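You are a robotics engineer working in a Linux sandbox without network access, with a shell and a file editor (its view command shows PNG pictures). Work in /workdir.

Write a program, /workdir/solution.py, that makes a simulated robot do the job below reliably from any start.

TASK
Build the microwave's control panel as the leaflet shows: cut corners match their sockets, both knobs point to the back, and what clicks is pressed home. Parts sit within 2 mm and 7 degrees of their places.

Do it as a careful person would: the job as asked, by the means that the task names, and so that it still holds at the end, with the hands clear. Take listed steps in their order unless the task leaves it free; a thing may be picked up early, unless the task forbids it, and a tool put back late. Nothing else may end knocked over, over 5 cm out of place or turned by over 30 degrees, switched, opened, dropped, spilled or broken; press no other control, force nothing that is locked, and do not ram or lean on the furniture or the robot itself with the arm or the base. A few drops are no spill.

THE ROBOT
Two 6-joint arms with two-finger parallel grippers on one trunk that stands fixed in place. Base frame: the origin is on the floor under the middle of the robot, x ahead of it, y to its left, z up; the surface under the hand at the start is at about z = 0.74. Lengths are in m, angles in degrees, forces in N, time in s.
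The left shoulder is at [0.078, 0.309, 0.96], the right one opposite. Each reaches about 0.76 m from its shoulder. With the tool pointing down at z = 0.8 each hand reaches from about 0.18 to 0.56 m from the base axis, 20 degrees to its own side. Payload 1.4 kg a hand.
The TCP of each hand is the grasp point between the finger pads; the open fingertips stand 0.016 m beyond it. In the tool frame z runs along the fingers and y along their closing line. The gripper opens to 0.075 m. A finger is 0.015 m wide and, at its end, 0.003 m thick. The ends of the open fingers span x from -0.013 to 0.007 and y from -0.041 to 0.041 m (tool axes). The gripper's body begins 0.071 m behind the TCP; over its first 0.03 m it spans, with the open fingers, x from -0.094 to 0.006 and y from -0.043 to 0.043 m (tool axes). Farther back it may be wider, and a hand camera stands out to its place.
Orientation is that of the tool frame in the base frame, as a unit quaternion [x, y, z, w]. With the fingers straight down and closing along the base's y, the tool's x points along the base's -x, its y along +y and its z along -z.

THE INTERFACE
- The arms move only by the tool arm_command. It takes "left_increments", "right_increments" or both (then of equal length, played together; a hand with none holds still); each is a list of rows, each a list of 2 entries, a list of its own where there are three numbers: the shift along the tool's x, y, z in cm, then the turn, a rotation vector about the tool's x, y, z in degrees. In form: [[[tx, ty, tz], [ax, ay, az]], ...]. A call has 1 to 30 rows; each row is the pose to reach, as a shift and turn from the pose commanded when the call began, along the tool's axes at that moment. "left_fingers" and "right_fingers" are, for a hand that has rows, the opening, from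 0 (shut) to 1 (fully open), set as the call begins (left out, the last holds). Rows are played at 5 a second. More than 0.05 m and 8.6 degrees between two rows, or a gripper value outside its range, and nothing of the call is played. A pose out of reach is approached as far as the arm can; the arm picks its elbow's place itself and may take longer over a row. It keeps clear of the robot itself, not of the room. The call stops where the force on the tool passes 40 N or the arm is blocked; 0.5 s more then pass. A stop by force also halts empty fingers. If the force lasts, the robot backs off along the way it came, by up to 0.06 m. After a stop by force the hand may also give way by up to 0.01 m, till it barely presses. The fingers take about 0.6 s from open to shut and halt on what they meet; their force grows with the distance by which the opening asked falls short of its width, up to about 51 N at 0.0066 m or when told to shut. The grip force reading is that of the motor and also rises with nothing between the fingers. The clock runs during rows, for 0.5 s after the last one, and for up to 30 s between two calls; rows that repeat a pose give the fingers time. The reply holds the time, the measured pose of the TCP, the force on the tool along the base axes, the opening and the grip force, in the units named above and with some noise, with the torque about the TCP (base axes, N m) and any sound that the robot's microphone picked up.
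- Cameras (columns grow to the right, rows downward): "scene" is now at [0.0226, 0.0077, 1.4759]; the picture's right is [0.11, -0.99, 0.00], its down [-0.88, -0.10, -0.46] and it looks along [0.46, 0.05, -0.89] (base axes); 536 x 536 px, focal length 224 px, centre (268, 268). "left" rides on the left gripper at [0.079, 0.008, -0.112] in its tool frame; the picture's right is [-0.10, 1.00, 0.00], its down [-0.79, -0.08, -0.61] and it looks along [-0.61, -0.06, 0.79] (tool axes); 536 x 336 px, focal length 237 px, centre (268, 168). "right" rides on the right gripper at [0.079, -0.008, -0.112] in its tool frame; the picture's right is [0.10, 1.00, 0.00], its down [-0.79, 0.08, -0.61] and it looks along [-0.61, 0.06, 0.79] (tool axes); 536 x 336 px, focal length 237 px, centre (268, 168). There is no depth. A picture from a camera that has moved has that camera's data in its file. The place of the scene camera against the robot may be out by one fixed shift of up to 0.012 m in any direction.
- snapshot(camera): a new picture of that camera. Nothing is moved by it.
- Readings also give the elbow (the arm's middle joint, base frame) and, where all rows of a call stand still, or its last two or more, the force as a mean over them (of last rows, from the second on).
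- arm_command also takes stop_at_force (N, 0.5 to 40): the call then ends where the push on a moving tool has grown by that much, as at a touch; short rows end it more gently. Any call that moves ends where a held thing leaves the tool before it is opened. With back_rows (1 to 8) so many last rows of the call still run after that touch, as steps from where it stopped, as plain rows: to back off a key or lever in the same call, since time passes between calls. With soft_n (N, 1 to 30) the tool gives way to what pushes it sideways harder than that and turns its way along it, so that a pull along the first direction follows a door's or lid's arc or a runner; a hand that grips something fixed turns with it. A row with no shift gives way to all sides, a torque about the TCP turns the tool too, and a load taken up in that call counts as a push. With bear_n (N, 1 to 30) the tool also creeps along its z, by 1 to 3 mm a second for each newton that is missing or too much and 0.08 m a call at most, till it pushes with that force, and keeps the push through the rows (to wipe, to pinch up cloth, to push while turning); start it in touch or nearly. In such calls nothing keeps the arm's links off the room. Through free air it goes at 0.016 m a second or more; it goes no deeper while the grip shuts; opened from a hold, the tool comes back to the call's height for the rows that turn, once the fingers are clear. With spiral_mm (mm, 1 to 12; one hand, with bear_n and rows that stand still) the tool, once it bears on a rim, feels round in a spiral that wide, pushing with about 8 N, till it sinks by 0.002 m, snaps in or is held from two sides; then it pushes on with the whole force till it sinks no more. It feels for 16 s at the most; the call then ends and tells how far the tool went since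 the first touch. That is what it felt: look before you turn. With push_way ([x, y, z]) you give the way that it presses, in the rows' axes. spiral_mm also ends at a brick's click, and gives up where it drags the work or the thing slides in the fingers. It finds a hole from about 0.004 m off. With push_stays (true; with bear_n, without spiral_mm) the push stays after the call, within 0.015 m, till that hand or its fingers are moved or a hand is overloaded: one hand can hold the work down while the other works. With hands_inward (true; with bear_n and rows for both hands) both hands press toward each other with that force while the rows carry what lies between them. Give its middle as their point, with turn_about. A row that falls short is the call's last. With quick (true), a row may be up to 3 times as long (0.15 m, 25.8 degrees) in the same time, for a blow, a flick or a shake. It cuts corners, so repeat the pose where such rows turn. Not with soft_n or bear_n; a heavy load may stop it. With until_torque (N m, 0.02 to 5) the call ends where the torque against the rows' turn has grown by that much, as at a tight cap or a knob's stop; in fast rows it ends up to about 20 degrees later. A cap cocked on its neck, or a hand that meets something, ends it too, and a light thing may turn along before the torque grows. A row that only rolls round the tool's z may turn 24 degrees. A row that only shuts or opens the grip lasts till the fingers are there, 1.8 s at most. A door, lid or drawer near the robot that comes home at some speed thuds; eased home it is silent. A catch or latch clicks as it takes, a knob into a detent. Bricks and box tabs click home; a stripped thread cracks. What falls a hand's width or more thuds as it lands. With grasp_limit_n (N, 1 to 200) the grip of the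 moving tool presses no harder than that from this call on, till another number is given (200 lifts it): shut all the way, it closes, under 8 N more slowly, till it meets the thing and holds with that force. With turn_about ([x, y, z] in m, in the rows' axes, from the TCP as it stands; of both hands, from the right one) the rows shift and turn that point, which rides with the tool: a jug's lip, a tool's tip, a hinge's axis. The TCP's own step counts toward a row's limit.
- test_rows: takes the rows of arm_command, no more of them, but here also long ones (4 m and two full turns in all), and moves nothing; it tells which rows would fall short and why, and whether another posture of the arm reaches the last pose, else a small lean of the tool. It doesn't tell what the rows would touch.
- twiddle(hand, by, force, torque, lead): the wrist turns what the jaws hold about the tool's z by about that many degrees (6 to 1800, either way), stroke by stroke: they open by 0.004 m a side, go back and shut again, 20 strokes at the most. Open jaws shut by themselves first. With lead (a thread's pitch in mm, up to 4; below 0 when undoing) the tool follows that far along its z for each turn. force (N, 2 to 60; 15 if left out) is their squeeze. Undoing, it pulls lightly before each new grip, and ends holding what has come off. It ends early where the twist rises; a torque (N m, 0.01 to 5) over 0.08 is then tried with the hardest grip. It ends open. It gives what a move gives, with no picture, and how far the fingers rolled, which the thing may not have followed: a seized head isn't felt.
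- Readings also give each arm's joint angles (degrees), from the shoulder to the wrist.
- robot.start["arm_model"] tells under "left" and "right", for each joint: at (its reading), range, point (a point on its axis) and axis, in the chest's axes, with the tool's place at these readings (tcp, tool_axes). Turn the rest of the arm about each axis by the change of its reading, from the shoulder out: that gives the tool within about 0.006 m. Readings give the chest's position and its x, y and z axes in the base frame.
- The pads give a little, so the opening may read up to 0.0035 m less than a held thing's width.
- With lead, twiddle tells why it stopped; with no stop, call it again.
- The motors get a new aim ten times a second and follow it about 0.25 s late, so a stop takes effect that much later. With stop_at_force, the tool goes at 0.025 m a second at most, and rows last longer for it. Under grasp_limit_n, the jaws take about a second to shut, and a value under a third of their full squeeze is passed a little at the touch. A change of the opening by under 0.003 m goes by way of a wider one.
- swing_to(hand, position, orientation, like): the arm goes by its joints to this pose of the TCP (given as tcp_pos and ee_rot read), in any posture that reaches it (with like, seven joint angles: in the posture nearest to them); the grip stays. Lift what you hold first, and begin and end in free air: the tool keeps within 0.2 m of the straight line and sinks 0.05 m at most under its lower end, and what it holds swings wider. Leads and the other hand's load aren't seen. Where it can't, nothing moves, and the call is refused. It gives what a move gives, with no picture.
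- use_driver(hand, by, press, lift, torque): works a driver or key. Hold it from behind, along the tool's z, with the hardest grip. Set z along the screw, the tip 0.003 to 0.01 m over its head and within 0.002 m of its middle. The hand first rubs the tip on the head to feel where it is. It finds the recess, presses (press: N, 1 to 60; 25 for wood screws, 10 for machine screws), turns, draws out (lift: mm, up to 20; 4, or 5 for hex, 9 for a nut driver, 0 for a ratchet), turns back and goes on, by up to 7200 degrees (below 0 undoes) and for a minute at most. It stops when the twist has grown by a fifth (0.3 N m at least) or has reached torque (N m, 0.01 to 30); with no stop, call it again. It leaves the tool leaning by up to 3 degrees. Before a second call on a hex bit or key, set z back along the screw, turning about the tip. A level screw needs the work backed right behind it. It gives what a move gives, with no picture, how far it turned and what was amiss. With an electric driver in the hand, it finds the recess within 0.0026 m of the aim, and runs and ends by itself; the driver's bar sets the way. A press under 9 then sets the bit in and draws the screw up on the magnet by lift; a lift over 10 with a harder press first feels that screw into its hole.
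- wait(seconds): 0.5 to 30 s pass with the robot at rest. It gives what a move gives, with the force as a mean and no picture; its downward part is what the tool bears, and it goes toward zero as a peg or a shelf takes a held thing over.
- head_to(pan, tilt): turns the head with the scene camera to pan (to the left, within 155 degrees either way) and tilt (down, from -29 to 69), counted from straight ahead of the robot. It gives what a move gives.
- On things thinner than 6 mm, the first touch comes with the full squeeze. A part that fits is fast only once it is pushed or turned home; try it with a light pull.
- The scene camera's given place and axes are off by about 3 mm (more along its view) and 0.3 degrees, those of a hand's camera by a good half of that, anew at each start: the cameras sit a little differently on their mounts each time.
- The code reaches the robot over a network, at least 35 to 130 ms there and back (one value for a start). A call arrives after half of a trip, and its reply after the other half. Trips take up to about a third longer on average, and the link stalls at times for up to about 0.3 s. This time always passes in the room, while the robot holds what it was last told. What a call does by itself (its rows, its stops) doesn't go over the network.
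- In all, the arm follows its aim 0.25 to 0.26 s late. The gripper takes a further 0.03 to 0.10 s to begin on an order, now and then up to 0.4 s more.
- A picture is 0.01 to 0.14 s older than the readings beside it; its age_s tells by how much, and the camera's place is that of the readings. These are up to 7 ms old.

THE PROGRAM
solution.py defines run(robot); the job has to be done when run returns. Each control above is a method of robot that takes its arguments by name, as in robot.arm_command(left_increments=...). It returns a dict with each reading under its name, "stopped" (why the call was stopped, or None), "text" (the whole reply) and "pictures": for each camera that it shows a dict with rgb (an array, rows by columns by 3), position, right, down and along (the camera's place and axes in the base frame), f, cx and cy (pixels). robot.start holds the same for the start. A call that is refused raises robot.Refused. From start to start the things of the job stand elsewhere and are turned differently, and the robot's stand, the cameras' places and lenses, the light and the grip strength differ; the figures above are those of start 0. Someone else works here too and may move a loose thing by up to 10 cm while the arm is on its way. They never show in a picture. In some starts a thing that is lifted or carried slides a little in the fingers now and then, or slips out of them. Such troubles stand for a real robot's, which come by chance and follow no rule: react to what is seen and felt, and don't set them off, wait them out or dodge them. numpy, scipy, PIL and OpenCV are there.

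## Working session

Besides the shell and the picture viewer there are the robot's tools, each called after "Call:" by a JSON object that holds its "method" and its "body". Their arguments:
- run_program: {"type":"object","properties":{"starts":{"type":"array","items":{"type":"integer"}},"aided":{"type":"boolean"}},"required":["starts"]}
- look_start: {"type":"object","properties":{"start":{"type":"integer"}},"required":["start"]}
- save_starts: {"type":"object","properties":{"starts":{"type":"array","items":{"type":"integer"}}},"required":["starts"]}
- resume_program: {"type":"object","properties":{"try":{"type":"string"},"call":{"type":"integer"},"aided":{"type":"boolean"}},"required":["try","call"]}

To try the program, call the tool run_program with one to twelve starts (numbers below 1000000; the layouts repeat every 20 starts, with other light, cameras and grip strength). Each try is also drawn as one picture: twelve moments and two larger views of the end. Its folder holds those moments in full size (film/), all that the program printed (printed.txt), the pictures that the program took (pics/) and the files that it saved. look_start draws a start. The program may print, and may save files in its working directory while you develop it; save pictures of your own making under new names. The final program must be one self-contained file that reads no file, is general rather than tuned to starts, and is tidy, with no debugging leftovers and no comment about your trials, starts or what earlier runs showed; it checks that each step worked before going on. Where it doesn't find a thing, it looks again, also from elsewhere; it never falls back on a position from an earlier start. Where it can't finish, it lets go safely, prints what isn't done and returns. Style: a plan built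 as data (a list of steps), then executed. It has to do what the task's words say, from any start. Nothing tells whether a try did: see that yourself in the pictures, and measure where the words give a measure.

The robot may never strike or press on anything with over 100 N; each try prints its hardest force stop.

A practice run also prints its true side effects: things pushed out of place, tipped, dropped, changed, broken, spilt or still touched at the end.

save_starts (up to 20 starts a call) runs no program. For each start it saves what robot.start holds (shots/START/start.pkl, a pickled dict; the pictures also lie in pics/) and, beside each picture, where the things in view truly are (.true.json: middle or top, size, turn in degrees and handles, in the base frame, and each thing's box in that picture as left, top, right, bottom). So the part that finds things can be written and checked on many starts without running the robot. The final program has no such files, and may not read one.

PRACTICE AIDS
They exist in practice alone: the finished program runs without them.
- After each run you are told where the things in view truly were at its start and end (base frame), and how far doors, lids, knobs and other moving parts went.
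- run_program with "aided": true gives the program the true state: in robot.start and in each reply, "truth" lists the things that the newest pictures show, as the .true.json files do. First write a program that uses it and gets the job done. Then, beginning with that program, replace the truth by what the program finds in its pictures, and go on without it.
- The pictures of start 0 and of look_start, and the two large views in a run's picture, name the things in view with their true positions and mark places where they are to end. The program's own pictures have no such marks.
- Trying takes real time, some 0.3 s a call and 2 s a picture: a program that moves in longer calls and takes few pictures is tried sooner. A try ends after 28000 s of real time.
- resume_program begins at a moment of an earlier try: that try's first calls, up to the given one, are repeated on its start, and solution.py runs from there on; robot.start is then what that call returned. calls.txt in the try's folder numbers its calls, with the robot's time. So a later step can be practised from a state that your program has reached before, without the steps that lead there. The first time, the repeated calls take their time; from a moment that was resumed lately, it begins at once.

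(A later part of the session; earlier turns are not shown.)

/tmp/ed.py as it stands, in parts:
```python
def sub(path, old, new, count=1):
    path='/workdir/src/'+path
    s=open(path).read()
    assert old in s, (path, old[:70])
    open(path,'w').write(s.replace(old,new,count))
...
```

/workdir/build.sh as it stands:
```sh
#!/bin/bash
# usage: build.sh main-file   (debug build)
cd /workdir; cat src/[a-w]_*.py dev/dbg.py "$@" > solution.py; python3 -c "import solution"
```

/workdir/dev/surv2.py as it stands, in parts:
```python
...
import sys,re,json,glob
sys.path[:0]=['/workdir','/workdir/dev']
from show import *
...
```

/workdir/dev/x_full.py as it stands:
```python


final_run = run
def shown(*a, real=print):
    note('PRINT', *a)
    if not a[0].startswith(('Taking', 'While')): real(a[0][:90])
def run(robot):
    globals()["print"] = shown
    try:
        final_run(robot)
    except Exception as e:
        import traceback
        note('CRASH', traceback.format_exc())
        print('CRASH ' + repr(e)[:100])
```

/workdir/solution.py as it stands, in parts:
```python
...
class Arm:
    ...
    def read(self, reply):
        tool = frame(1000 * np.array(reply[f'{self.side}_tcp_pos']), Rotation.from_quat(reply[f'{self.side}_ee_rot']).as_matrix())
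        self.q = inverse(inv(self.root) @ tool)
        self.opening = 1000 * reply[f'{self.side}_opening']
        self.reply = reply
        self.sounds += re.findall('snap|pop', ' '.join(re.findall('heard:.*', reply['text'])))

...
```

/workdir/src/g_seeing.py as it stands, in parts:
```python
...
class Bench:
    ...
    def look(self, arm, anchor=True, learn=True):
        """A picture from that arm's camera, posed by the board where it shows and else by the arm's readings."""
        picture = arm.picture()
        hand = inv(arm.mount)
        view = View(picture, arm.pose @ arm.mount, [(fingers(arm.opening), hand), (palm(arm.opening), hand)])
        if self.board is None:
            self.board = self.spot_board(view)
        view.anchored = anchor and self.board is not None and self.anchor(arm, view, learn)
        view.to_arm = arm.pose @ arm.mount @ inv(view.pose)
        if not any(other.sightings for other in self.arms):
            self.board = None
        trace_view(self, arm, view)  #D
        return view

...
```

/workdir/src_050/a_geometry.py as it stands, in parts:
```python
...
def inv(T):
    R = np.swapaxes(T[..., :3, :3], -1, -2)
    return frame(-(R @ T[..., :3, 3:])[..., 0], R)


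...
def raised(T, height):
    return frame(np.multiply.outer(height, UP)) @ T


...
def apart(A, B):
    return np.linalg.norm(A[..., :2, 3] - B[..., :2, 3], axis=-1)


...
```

```bash
cd /workdir && cat src/l_job.py src/m_run.py && grep -n "\.look(" src/*.py
```

```text
# ---------------------------------------------------------------- the job

PLAN = [
    Step(FUSE, -18, 5.1, 9.8, onto_clips, press=(0, 0, 6)),
    Step(BUZZER, 50, 0, RIM, into_socket, press=(0, 0, 13)),
    Step(RELAY, -74, 0, RIM, into_socket, press=(0, 0, 16.5)),
    Step(DISPLAY, -114, 0, RIM, into_socket, press=(0, 0, 17)),
    Step(TIMER, 14, 0, RIM, into_socket),
    Step(SELECTOR, -44, 0, RIM, into_socket),
    Step(SWITCH, 74, 0, RIM, into_socket, press=(0, 0, 15.5)),
    Step(SWITCH, 98, 0, RIM, into_socket, press=(0, 0, 15.5)),
    Step(PLUNGER, 126, 0, RIM, into_socket),
    Step(START_KEY, 98, 9, 13.4, over_peg, plug=(12, 20)),
    Step(STOP_KEY, 74, 9, 13.4, over_peg, plug=(12, 20)),
    Step(FASCIA, 0, 7.5, 18, onto_posts, press=(-15, 0, 16)),
    Step(BEZEL, -114, 20.4, 23.5, into_socket, press=(0, 0, 3.4), plug=(42.8, 18.3)),
    Step(SMALL_KNOB, -44, 24.5, 34, over_peg, press=(0, 0, 17), plug=(6, 6)),
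    Step(LARGE_KNOB, 14, 24.5, 34, over_peg, press=(0, 0, 17), plug=(6, 6)),
]
COVER = [step.kind for step in PLAN].index(FASCIA)


def look_at(bench, spot, wanted):
    """Surveys a spot on the table from close by and from several sides, until something that is wanted shows."""
    for view in views_of(bench, level(spot), 260, (0, 45, -45)):
        bench.survey(view)
        if wanted():
            return


def look_for(bench, lost):
    """Looks for a part that is still needed about where it was last. It has been moved or, if it was handled, it may have fallen."""
    def enough():
        return len(bench.known(lost.kind, 0.6)) >= bench.lacks(lost.kind)

    if lost.kind.grips and bench.lacks(lost.kind) and (lost.tried or not enough()):
        if not search(bench, lost.kind, lost.pose) and not enough():
            look_at(bench, lost.pose, enough)


def find(bench, kind):
    """The likeliest loose part of that kind. If none is known for sure, it is looked for among surplus sightings and then everywhere.

    Whatever has gone missing is looked for first, as it may now lie in the way.
    """
    def sure():
        return bench.known(kind, DOUBTFUL)

    last = bench.missed[kind].pose if kind in bench.missed else bench.board
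    for other in list(bench.missed):
        look_for(bench, bench.missed.pop(other))
    for thing in sorted(bench.loose(), key=worth):
        if not sure() and len(bench.known(thing.kind)) > bench.lacks(thing.kind):
            thing.score = min(thing.score, 0.3)
            look_at(bench, thing.pose, sure)
    if not sure():
        look_around(bench, 10, sure)
    spots = [*bench.board @ frame(lattice([0, -110, 110], [0], [0])), *frame(lattice([350, 650], np.arange(-400, 401, 200), [0]), yaw=-90)]
    for spot in sorted(spots, key=lambda spot: apart(spot, last)):
        if not sure():
            search(bench, kind, spot)
    if not bench.known(kind):
        raise Missing(f'the {kind.name} is nowhere to be seen')
    return max(sure() or bench.known(kind), key=worth)


def clear_the_way(bench, thing, seats, cost):
    """Moves aside the loose part that stands most in the way of the hand, if the pick then costs much less. Tells whether it did."""
    movable = [other for other in bench.loose() if other is not thing and other.kind.grips and apart(other.pose, thing.pose) < 280]
    routes = Routes(bench, thing.kind, placed(other for other in bench.things if other not in (thing, *movable)), seats)
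    ways = fallen_picks(bench, thing, routes.sockets) if thing.askew else routes.picks(thing)
    if not ways or not movable or ways[0][0] > cost - 2.5:
        return False
    _, hold, opening = ways[0]
    blocker = min(movable, key=lambda other: Terrain(None, placed([other])).clearance(thing.pose @ hold.tool, hand_points(opening), -99)
                  + apart(other.pose, thing.pose) / 1000)
    routes = Routes(bench, blocker.kind, others_than(bench, blocker) + [(ELBOW_ROOM, level(thing.pose @ hold.tool))])
    ways = routes.picks(blocker)
    if not ways or ways[0][0] > cost:
        return False
    hold = pick(bench, blocker, ways)
    put(bench, hold, first_reachable(hold, routes.puts(hold, blocker.pose))[0])
    return True


def bring(bench, step):
    """Takes a part to its seat, righting it and changing grip on the table as often as needed."""
    seats, thing = step.seats(bench.board), None
    for _ in range(7):
        thing = thing if thing in bench.things else find(bench, step.kind)
        routes = Routes(bench, step.kind, others_than(bench, thing), seats)
        upright = routes.picks(thing) if tilt_of(thing.pose) < 20 else []
        ways = upright or (fallen_picks(bench, thing, routes.sockets) if thing.askew else [])
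        cost = ways[0][0] if ways else np.inf
        if cost > 6 and clear_the_way(bench, thing, seats, cost):
            continue
        if not ways:
            bench.forget(thing, thing.pose)
            raise Trouble(f'no hand can take the {step.kind.name}')
        hold = pick(bench, thing, ways)
        if not upright:
            set_down(bench, hold)
            continue
        pose, is_seat = first_reachable(hold, routes.puts(hold, thing.pose))
        if is_seat:
            return seat(bench, hold, step, pose)
        put(bench, hold, pose)
    raise Trouble(f'the {step.kind.name} comes no nearer to its seat')


def free_hand(bench, arm):
    if arm.held is not None and arm.opening > EMPTY:
        arm.relax()
        rise(arm, 25)
        grip = min(arm.held.kind.grips, key=lambda grip: abs(grip.width - arm.opening))
        set_down(bench, Hold(arm, inv(arm.in_hand), grip))
    elif arm.held is not None:
        bench.forget(arm.held, arm.pose @ arm.in_hand)
        arm.held = None
    if terrain_of(bench).clearance(arm.pose, hand_points(arm.opening)) < 15:
        arm.grip(min(arm.opening + 6, FULL_OPENING))
        rise(arm, 35)
    arm.realign()


def recover(bench):
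    """Gets the hands empty and clear after trouble, and tells whether they are empty."""
    for arm in bench.arms:
        for _ in range(4):
            try:
                free_hand(bench, arm)
                break
            except Trouble as trouble:
                print(f'While freeing the {arm.side} hand: {trouble}.')
                note('TROUBLE', 'in recovery:', trouble)  #D
    return all(arm.held is None for arm in bench.arms)


def fitted_in(bench, step):
    return next((thing for thing in bench.things if thing.fitted and thing.kind is step.kind
                 and apart(thing.pose, step.seats(bench.board)[0]) < 5), None)


def sits_right(step, thing, pose, support):
    miss = np.abs(gap(thing.pose, pose))
    if thing.kind is FUSE:
        return support > 0.55 and miss[0] < 2.5
    turned = miss[5] > (5.5 if thing.kind in KNOBS else 6.5)
    return support > 0.55 and np.hypot(*miss[:2]) < 1.8 and miss[2] < 2.6 and np.hypot(*miss[3:5]) < 5.5 and not turned


def examine(bench, step, thing):
    """How far a part in its seat is off. If a look from several sides bears out that it sits wrong, it counts as loose again."""
    arm = min(bench.arms, key=lambda arm: apart(arm.pose, thing.pose))
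    views = [bench.look(arm, learn=False)] if apart(arm.pose, thing.pose) < 45 else []
    pose, support = how_it_sits(bench, views, step, thing) if views else (thing.pose, 0.0)
    if not sits_right(step, thing, pose, support):
        views = list(views_of(bench, raised(thing.pose, 12), 185, (-40, 40)))
        pose, support = how_it_sits(bench, views, step, thing)
    if not sits_right(step, thing, pose, support):
        thing.fitted, thing.askew, thing.pose = False, True, pose
        if support < 0.55:
            bench.forget(thing, pose)
        raise Trouble(f'the {thing.kind.name} does not sit right')
    return gap(thing.pose, pose)


def unlatched(bench):
    """How many of the fitted parts that click are not home, going by the sounds of those that went in and those that came out again."""
    due = sum(step.press is not None and fitted_in(bench, step) is not None for step in PLAN)
    return due - bench.sounds.count('snap') + bench.sounds.count('pop') - bench.sounds.count('unheard')


def latch_fuse(bench, step, fuse):
    """Presses the fuse in once it is seen to lie between the end stops. If nothing ever clicks, the clips are empty."""
    for _ in range(3):
        examine(bench, step, fuse)
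        for _ in range(3):
            centre_fuse(bench, fuse)
            if abs(examine(bench, step, fuse)[1]) < 0.7:
                break
        poke(bench, fuse, step.press)
        if unlatched(bench) <= 0 and abs(examine(bench, step, fuse)[1]) < 1.5:
            return
    if unlatched(bench) > 0:
        bench.forget(fuse, fuse.pose)
    raise Trouble('the fuse does not go home')


def make_fast(bench, step):
    """Checks a part that has been let go and presses it till it clicks, and after it any neighbour that was heard to come out."""
    thing = fitted_in(bench, step)
    if thing.kind is FUSE:
        latch_fuse(bench, step, thing)
    elif step.press is None or thing.kind in KNOBS:
        examine(bench, step, thing)
    covered = fitted_in(bench, PLAN[COVER]) is not None
    for other in sorted(PLAN[COVER:] if covered else PLAN, key=lambda other: abs(other.x - step.x)):
        if unlatched(bench) > 0 and other.press is not None and fitted_in(bench, other) is not None:
            examine(bench, other, fitted_in(bench, other))
            poke(bench, fitted_in(bench, other), other.press)
    if unlatched(bench) > 0: note('NOTE UNLATCHED')  #D
    if unlatched(bench) > 0 and not snapped(bench, bench.heard):
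        bench.silent.append(step.kind)
    bench.sounds += ['unheard'] * unlatched(bench)
    bench.heard = len(bench.sounds)


def review(bench, steps):
    """Goes over the parts that merely rest in their seats, as the hands may have brushed them since."""
    for step in steps:
        if step.press is None or step.kind in KNOBS or fitted_in(bench, step) is None:
            carry_out(bench, step)


def uncover(bench):
    """Lifts the fascia off the board if it has fallen onto it, so that what lies under it can be checked."""
    fascia = find(bench, FASCIA)
    if fascia.askew and fascia.pose[2, 3] > BOARD_TOP / 2:
        set_down(bench, pick(bench, fascia, fallen_picks(bench, fascia, Terrain(bench.board, others_than(bench, fascia), 0.5))))


def carry_out(bench, step):
    for _ in range(12):
        try:
            if fitted_in(bench, step) is None:
                if step is PLAN[COVER]:
                    uncover(bench)
                    review(bench, PLAN[:COVER])
                bring(bench, step)
            make_fast(bench, step)
            return
        except Trouble as trouble:
            print(f'Taking up the {step.kind.name} again: {trouble}.')
            note('TROUBLE', trouble)  #D
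            if not recover(bench) or isinstance(trouble, Missing):
                break
    raise Trouble(f'the {step.kind.name} could not be fitted')


def withdraw(bench):
    """Empties the hands and takes them clear of the work."""
    recover(bench)
    for arm in bench.arms:
        with suppress(Trouble):
            park(bench, arm)


def run(robot):
    bench = Bench(robot)
    try:
        take_bearings(bench)
        look_around(bench)
        checkpoint(bench)  #D
        for step in PLAN:
            carry_out(bench, step)
            checkpoint(bench)  #D
        review(bench, PLAN[COVER:])
    except Trouble as trouble:
        print(f'Giving up: {trouble}.')
    withdraw(bench)
    undone = [f'the {step.kind.name} is not fitted' for step in PLAN if fitted_in(bench, step) is None]
    undone += [f'a click is missing after fitting the {kind.name}' for kind in bench.silent]
    print('Not done: ' + '; '.join(undone) + '.' if undone else 'The panel is built.')
src/j_handling.py:49:                bench.look(arm)
src/j_handling.py:57:                bench.look(arm)
src/j_handling.py:85:                bench.survey(bench.look(arm))
src/j_handling.py:102:            yield bench.look(arm, learn=False)
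src/j_handling.py:182:    kind, view = thing.kind, bench.look(arm)
src/j_handling.py:225:        closer = bench.look(arm, anchor=False)
src/j_handling.py:264:        check_hold(bench, arm, bench.look(arm, anchor=False), 0.6, slides=())
src/j_handling.py:266:    check_hold(bench, arm, bench.look(arm, anchor=False), 0.6)
src/j_handling.py:329:    view = bench.look(arm)
src/k_seating.py:50:        earlier, self.view = self.view, self.bench.look(self.arm, learn=learn)
src/k_seating.py:59:            self.look()
src/k_seating.py:132:        seating.look()
src/k_seating.py:155:        seating.look()
src/k_seating.py:176:        seating.look()
src/k_seating.py:183:            seating.look()  #D
src/k_seating.py:196:    seating.look(learn=True)
src/k_seating.py:227:    tool, heard = bench.look(arm, learn=False).to_arm @ tools[i], len(bench.sounds)
src/k_seating.py:249:    tool = bench.look(arm, learn=False).to_arm @ tools[i]
src/l_job.py:155:    views = [bench.look(arm, learn=False)] if apart(arm.pose, thing.pose) < 45 else []
```

```bash
cd /workdir && sed -n 88,345p src/j_handling.py
```

```text
def views_of(bench, spot, distance, swings):
    """Yields views of a spot from that distance, swung round it by these angles, with the arm that gets there best."""
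    arm = min(bench.arms, key=lambda arm: apart(arm.root, spot) + 0.5 * apart(arm.pose, spot))
    make_way(bench, arm)
    toward = np.degrees(np.arctan2(*(spot - arm.root)[1::-1, 3]))
    terrain = terrain_of(bench)
    for swing in swings:
        poses = (viewpoint(arm, spot[:3, 3], toward + swing, pitch, distance, pitch + 18) for pitch in (15, 25, 35, 0, 45, -15))
        pose = next((pose for pose in poses if arm.leeway(pose) > 5 and terrain.clearance(pose, hand_points(FULL_OPENING)) > 15
                     and reachable(arm, pose, 0)), None)
        if pose is not None:
            travel(arm, pose, terrain, FULL_OPENING, headroom=40)
            yield bench.look(arm, learn=False)


# ---------------------------------------------------------------- taking up and setting down

SLIDES = np.vstack([lattice([0], [0, 4, 8], [-18, -8, 8, 18]), lattice([0], [-3, 0, 3, 6, 9, 12], [0]), lattice([-2.5, 2.5], [0], [0])])


def spread(*sigmas):
    return np.diag(np.array(sigmas, float) ** 2)


def along_sight(eye, pose, sigma):
    """The covariance of a shift of the pose along the line of sight."""
    ray = np.r_[unit(apply(inv(pose), eye)), 0, 0, 0]
    return sigma ** 2 * np.outer(ray, ray)


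def sight_shift(camera, pose, height):
    """The shift along the line of sight that raises a part by that height."""
    sight = pose[:3, 3] - camera[:3, 3]
    return sight * height / sight[2]


def refine(view, camera, kind, pose, doubt, blockers=(), blur=0.6):
    """Updates a part's pose of that covariance from a picture taken at that camera pose; its size there may be off by blur pixels.

    The fit's support is not a number where too little of the part shows.
    """
    T = inv(camera) @ pose
    size_bias = along_sight(camera[:3, 3], pose, blur * T[2, 3] ** 2 / (view.focus * kind.size[:2].mean()))
    prior = np.linalg.inv(doubt)
    fit = fit_edges(view, kind.shape, T, prior, blockers, bias=size_bias + spread(0.05, 0.05, 0.05, 0.5, 0.5, 0.1))
    if kind in KNOBS:
        fit.pose = by_pointer(view, kind, fit.pose, 24)
    return Fit(camera @ fit.pose, prior + fit.information, fit.support if fit.count > 30 else np.nan, fit.count, fit.evidence)


def seen_in(bench, views, thing, pose, doubt):
    """A part's pose as these views have it, going by this guess, and the mean support."""
    supports = []
    for view in views:
        fit = refine(view, view.pose, thing.kind, pose, doubt, bench.around(view, thing), 2.5)
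        pose, doubt = fit.pose, fit.doubt
        supports += [] if np.isnan(fit.support) else [fit.support]
    return pose, np.mean(supports or 0)


def nearest_turn(kind, pose, like):
    """The same placing of a symmetric part, turned to be closest to another."""
    angle = gap(pose, like)[5]
    return pose @ frame(yaw=angle - wrap(angle, kind.period))


def reachable(arm, T, height):
    path = np.vstack([np.linspace(arm.joints, arm.joints_at(raised(T, height + 60)), 5)[1:], arm.joints_at(raised(T, np.array([height, 0]))),
                      arm.joints_at(frame([-8, 0, -6]) @ T)])
    return arm.allows(path)


def first_reachable(hold, choices):
    for _, pose, is_seat in choices:
        if reachable(hold.arm, pose @ hold.tool, 25):
            return pose, is_seat
    raise Trouble('the hand can take its part nowhere')


def rise(arm, height):
    """Lifts the hand straight up, or as nearly so as the arm reaches."""
    T = raised(arm.pose, height)
    if arm.leeway(T) > 0:
        arm.glide(T, learn=False)
    else:
        arm.follow(lifted(arm.joints[None], np.array([height])), pace=0.6, learn=False)
    if height > 20:
        arm.realign()


def inspect(bench, arm, thing):
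    """Looks at a loose part from close by. Returns the view, and by how much the part is turned against what was known."""
    kind, view = thing.kind, bench.look(arm)
    if thing.askew:
        fit = refine(view, view.pose, kind, thing.pose, spread(1.5, 1.5, 1.5, 4, 4, 4), bench.around(view, thing))
    else:
        fit = recognise(view, thing.looks, thing.pose, bench.around(view, thing))
    pose, support = nearest_turn(kind, fit.pose, thing.pose), fit.support
    note('  inspect', pose[:3, 3], yaw_of(pose), support, truth_at(pose, 25))  #D
    if not support > 0.6:
        bench.forget(thing, thing.pose)
        bench.survey(view)
        raise Trouble(f'the {kind.name} is not where it was')
    before, thing.pose, thing.score, thing.distance = thing.pose, pose, support, 200
    return view, gap(before, pose)[5]


def pick(bench, thing, choices):
    """Takes a part up in the first of these ways that the robot allows, and returns the hold as it turned out."""
    kind = thing.kind
    for cost, hold, opening in choices[:30]:
        make_way(bench, hold.arm)
        if reachable(hold.arm, thing.pose @ hold.tool, HOVER):
            break
        thing.tried += (hold,)
    else:
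        raise Trouble(f'no hand can take the {kind.name}')
    arm = hold.arm
    note('PICK', kind.name, thing.pose[:2, 3], yaw_of(thing.pose), arm.side, 'cost', cost, 'width', hold.grip.width, 'opening', opening, 'short', hold.grip.short, 'tip', hold.grip.tip, 'pitch', np.degrees(np.arcsin(-hold.tool[2, 0])), 'heading', wrap(yaw_of(thing.pose @ hold.tool) - 180))  #D
    travel(arm, raised(thing.pose @ hold.tool, HOVER), terrain_of(bench), opening)
    view, turned = inspect(bench, arm, thing)
    if kind.round and not hold.seats:
        hold.tool = frame(yaw=-turned) @ hold.tool
    elif abs(turned) > 12:
        raise Trouble(f'the {kind.name} lies another way round')
    thing.tried += (hold,)
    doubt = along_sight(view.pose[:3, 3], thing.pose, 1.0 if view.anchored else 2.0) + spread(0.5, 0.5, 0.3, 0.6, 0.6, 2)
    pose = first = view.to_arm @ thing.pose
    slack = 1.1 if hold.seats or kind in (FUSE, FASCIA) else min(2.5, (kind.top - hold.grip.tip) / 3)

    def tool():
        steady = frame(yaw=gap(pose, first)[5] * kind.round)
        return (pose if thing.askew else level(pose, pose[2, 3])) @ steady @ hold.tool

    def follow_up(motion):
        closer = bench.look(arm, anchor=False)
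        fit = refine(closer, closer.pose, thing.looks, pose, doubt + motion, bench.around(closer, thing))
        note('  track', gap(pose, fit.pose), fit.support, 'z', fit.pose[2, 3], 'tool', gap(fit.pose @ hold.tool, arm.pose))  #D
        if fit.support < 0.4:
            raise Trouble(f'lost sight of the {kind.name}')
        thing.pose = frame(apply(inv(view.to_arm), fit.pose[:3, 3]), thing.pose[:3, :3])
        return fit.pose, fit.doubt

    arm.settle(raised(tool(), 14), 2.5, 4)
    pose, doubt = follow_up(spread(0.5, 0.5, 0.3, 0.1, 0.1, 0.3))
    for _ in range(3):
        arm.settle(tool(), 1.8, slack)
        pose, doubt = follow_up(spread(0.4, 0.4, 0.25, 0.1, 0.1, 0.3))
        miss = arm.pose[:3, 3] - tool()[:3, 3]
        if np.hypot(*miss[:2]) < 2.5 and abs(miss[2]) < slack + 0.4:
            break
    if miss[2] > 4:
        bench.survey(view)
        raise Trouble(f'the fingers do not get down beside the {kind.name}')
    if hold.grip.width < 10 and not thing.askew:
        arm.work([(2, raised(tool(), -2), 0 * UP), (2, raised(tool(), -2), -UP)], PAD[0])
        note('NOTE table', apply(arm.pose, PAD)[:, 2].min() - pose[2, 3])  #D
        pose = frame(0.8 * sight_shift(arm.pose @ arm.mount, pose, np.clip(apply(arm.pose, PAD)[:, 2].min() - pose[2, 3], -3, 2))) @ pose
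    arm.grip(0, hold.grip.squeeze)
    note('  gripped', arm.opening, arm.reply[f'{arm.side}_grasp_force'])  #D
    grip, skew = hold.grip, 0 if kind.round else hold.skew
    excess = arm.opening + min(1.3, grip.squeeze / 30) - grip.width
    if not -3.5 < excess < 3.5 + (3 if thing.askew else 0.25 * skew):
        bench.forget(thing, thing.pose)
        raise Trouble(f'the fingers missed the {kind.name}')
    jammed = (skew > 5 or tilt_of(thing.pose) > 20) and excess > 1.6
    if jammed:
        grip = replace(grip, width=grip.width + excess, seats=False)
    arm.held, arm.in_hand = thing, pinched(grip, inv(arm.pose) @ pose, turns=not (kind.round or jammed))
    arm.hand_doubt = in_pads(arm, np.eye(4), 0.8, 0.3, 0.8, 0.4, 1.0, 0.4) + doubt * np.outer(*2 * [[1, 1, 1, 0, 0, 0]])
    arm.hand_doubt[5, 5] += 25 * kind.round
    arm.hand_doubt[2, 2] -= 0.55
    thing.askew = False
    with suppress(Shifted):
        check_hold(bench, arm, bench.look(arm, anchor=False), 0.6, slides=())
    rise(arm, 25)
    check_hold(bench, arm, bench.look(arm, anchor=False), 0.6)
    return Hold(arm, inv(arm.in_hand), grip)


def pinched(grip, in_hand, turns):
    """Where shutting fingers leave a part: upright midway between the pads and, if it turns, with its sides flat against them."""
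    centre = frame([grip.x, 0, grip.tip + 3])
    T = in_hand @ centre
    across = T[1, :3] * [1, 1, 0]
    across = T[:3, :3] @ unit(np.round(across) if turns else across)
    axis = np.cross(across, [0, 1, 0])
    return frame(T[:3, 3] * [1, 0, 1], rot(unit(axis) * np.degrees(np.arcsin(np.linalg.norm(axis)))) @ T[:3, :3]) @ inv(centre)


def in_pads(arm, axes, *sigmas):
    """The covariance of the held part's pose for these spreads of a shift and turn between the pads, along axes of the tool."""
    across = carry_over(inv(arm.in_hand) @ frame([0, 0, 11]) @ axes)
    return across @ spread(*sigmas) @ across.T


def check_hold(bench, arm, view, blur=2.5, slides=SLIDES):
    """Measures anew how the part sits in the hand; it may have slid down, or turned about the line between the pads."""
    kind, blockers = arm.held.kind, bench.around(view, arm.held)
    if arm.opening < EMPTY:
        raise Trouble(f'the {kind.name} slipped out')
    plumb = frame(R=turn(1, np.degrees(np.arctan2(-arm.pose[2, 0], -arm.pose[2, 2]))))
    doubt = arm.hand_doubt + in_pads(arm, plumb, 0.12, 0.08, 0.5, 0.05, 0.6, 0.05) + spread(0, 0, 0, 0, 0, kind.round)
    best = refine(view, arm.mount, kind, arm.in_hand, doubt, blockers, blur)
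    if best.support < 0.78 and kind is not FUSE:
        doubt, pads = doubt + in_pads(arm, plumb, 0.7, 0.1, 2, 0.1, 3, 0.1), frame([0, 0, 11]) @ plumb

        def plausibility(fit):
            aside, _, drop, _, swing, _ = gap(inv(fit.pose) @ pads, inv(arm.in_hand) @ pads)
            return fit.evidence - 0.012 * abs(swing) - 0.04 * abs(aside) - 0.03 * max(0, drop - 8) - 0.01 * max(0, -drop)

        others = [refine(view, arm.mount, kind, pads @ nudge([aside, 0, drop, 0, swing, 0]) @ inv(pads) @ arm.in_hand, doubt, blockers)
                  for aside, drop, swing in slides]
        others = [fit for fit in others if fit.support > 0 and apply(inv(fit.pose), PAD)[:, 2].min() < kind.top]
        best = max([best, *others], key=lambda fit: plausibility(fit) + 0.05 * (fit is best))
    note('  in hand', gap(arm.in_hand, best.pose), best.support, 'opening', arm.opening)  #D
    if np.abs(gap(arm.in_hand, best.pose) / [1, 1, 1, 3, 3, 3]).max() > 1.6: note('NOTE slid', np.round(gap(arm.in_hand, best.pose)).astype(int).tolist(), best.support)  #D
    if best.support < 0.42:
        raise Shifted(f'the {kind.name} has shifted in the fingers')
    arm.in_hand, arm.hand_doubt = best.pose, best.doubt


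def let_go(bench, hold, pose):
    """Opens the fingers halfway to whatever stands beside them and rises straight up, leaving the part at that pose."""
    arm, terrain = hold.arm, terrain_of(bench, margin=0.3)
    tool = raised(pose @ inv(arm.in_hand), 2)
    free = next((more for more in range(2, 28) if terrain.clearance(tool, finger_points(hold.grip.width + more), -9) < 0), 28)
    if arm.load.any():
        arm.relax()
    arm.held.pose, arm.held = pose, None
    arm.grip(min(max(hold.grip.width, arm.opening) + np.clip(free / 2, 4, 0.7 * hold.grip.room), FULL_OPENING))
    rise(arm, 32)


def put(bench, hold, spot):
    """Sets the held part down on the table, even if it no longer shows how it sits in the hand."""
    arm = hold.arm
    note('PUT', spot[:2, 3], yaw_of(spot))  #D
    travel(arm, raised(spot, 20) @ inv(arm.in_hand), terrain_of(bench))
    view = bench.look(arm)
    with suppress(Shifted):
        check_hold(bench, arm, view)
    down = view.to_arm @ spot @ inv(arm.in_hand)
    arm.work([(3, raised(down, 4), 0 * UP), (3, raised(down, -2), 0 * UP), (3, raised(down, -2), -2 * UP)], foot_of(hold))
    note('  down', gap(view.to_arm @ spot, arm.pose @ arm.in_hand))  #D
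    let_go(bench, hold, level(inv(view.to_arm) @ arm.pose @ arm.in_hand))


def foot_of(hold):
    """The point of the held part's foot that lies under the fingers, in the tool's frame."""
    return apply(hold.arm.in_hand, [hold.grip.x, 0, 0])
```

```bash
cd /workdir && sed -n 1,20p src/g_seeing.py && python3 - <<'E'
import sys
sys.path.insert(0,'/workdir/dev')
from ed import *
sub('g_seeing.py',"""        view.to_arm = arm.pose @ arm.mount @ inv(view.pose)
""","""        if anchor and not view.anchored:
            view.pose = raised(view.pose, -np.interp(apart(arm.pose, arm.root), *DROOP))
        view.to_arm = arm.pose @ arm.mount @ inv(view.pose)
""")
E
grep -n "^[A-Z_]* = " src/g_seeing.py src/f_arm.py
```

```text
# ---------------------------------------------------------------- finding things in pictures

WORK_AREA = np.array([[175.0, -640.0], [815.0, 640.0]])


class Colours:
    """Sorts the pixels that show the free table, or something on it, by how they differ from the table around them.

    Overexposure takes the warmth out of white parts. A white sheet that runs out over the table's back edge is the leaflet, and is left out.
    """

    def __init__(self, view, hidden):
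        self.view = view
        ground = view.ground(view.grid(), 15.0)[..., :2]
        self.open = ((ground > WORK_AREA[0]) & (ground < WORK_AREA[1])).all(-1) & ~view.cover(view.blockers + hidden, 3)
        soft = cv2.GaussianBlur(view.tone, (0, 0), 0.7)
        bluish = self.open & (soft[..., 1] < np.percentile(soft[self.open][:, 1] if self.open.any() else 0, 30) + 0.1)
        usual = np.median(soft[bluish], 0) if bluish.any() else tone(RGB[0])
        glaring = soft[..., 0] > max(soft[..., 0].max(), np.log(235)) - 0.06
        plain = (self.open & ~glaring & (np.abs(soft - usual) < [0.6, 0.12, 0.06]).all(-1)).astype('f4')[..., None]
src/g_seeing.py:3:WORK_AREA = np.array([[175.0, -640.0], [815.0, 640.0]])
src/f_arm.py:3:TABLE_HEIGHT = 740.0
src/f_arm.py:5:STIFFNESS = np.array([80.0, 80, 80, 10, 10, 10])
src/f_arm.py:6:FRICTION = np.array([0.27, 0.9, 0.65, 0.4, 0.35, 0.36])
src/f_arm.py:7:BACKLASH = np.array([0.13, 0.05, 0.0, 0.0, 0.08, 0.05])
src/f_arm.py:8:JOINT_GRAIN = np.array([0.03, 0.06, 0.1, 0.12, 0.1, 0.25])
src/f_arm.py:10:ERROR_SIGMAS = np.r_[[3.0] * 6, 5, 5, 10, 0.2, 0.2, 0.3, 0.3, 0.8, 0.15, 0.15, 0.15, [0.05] * 6]
src/f_arm.py:12:HAND_BALLS = np.array([(75, 0, -126, 24)] + [(x, side * y, z, radius) for side in (-1, 1)
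src/f_arm.py:14:TRUNK_CORNER = np.array([161.0, 430.0, TABLE_HEIGHT + 124])
```

```bash
cd /workdir && python3 - <<'E'
import sys
sys.path.insert(0,'/workdir/dev')
from ed import *
sub('g_seeing.py',"""WORK_AREA = np.array([[175.0, -640.0], [815.0, 640.0]])
""","""WORK_AREA = np.array([[175.0, -640.0], [815.0, 640.0]])
# Reaches of an arm, and how far its hand sags there beyond what the calibration near the board accounts for.
DROOP = (540, 660), (0, 3)
""")
E
cp -r src src_051 && ./build.sh dev/x_full.py && python3 -c "import ast;ast.parse(open('solution.py').read())" && wc -l solution.py
```

```text
2681 solution.py
```

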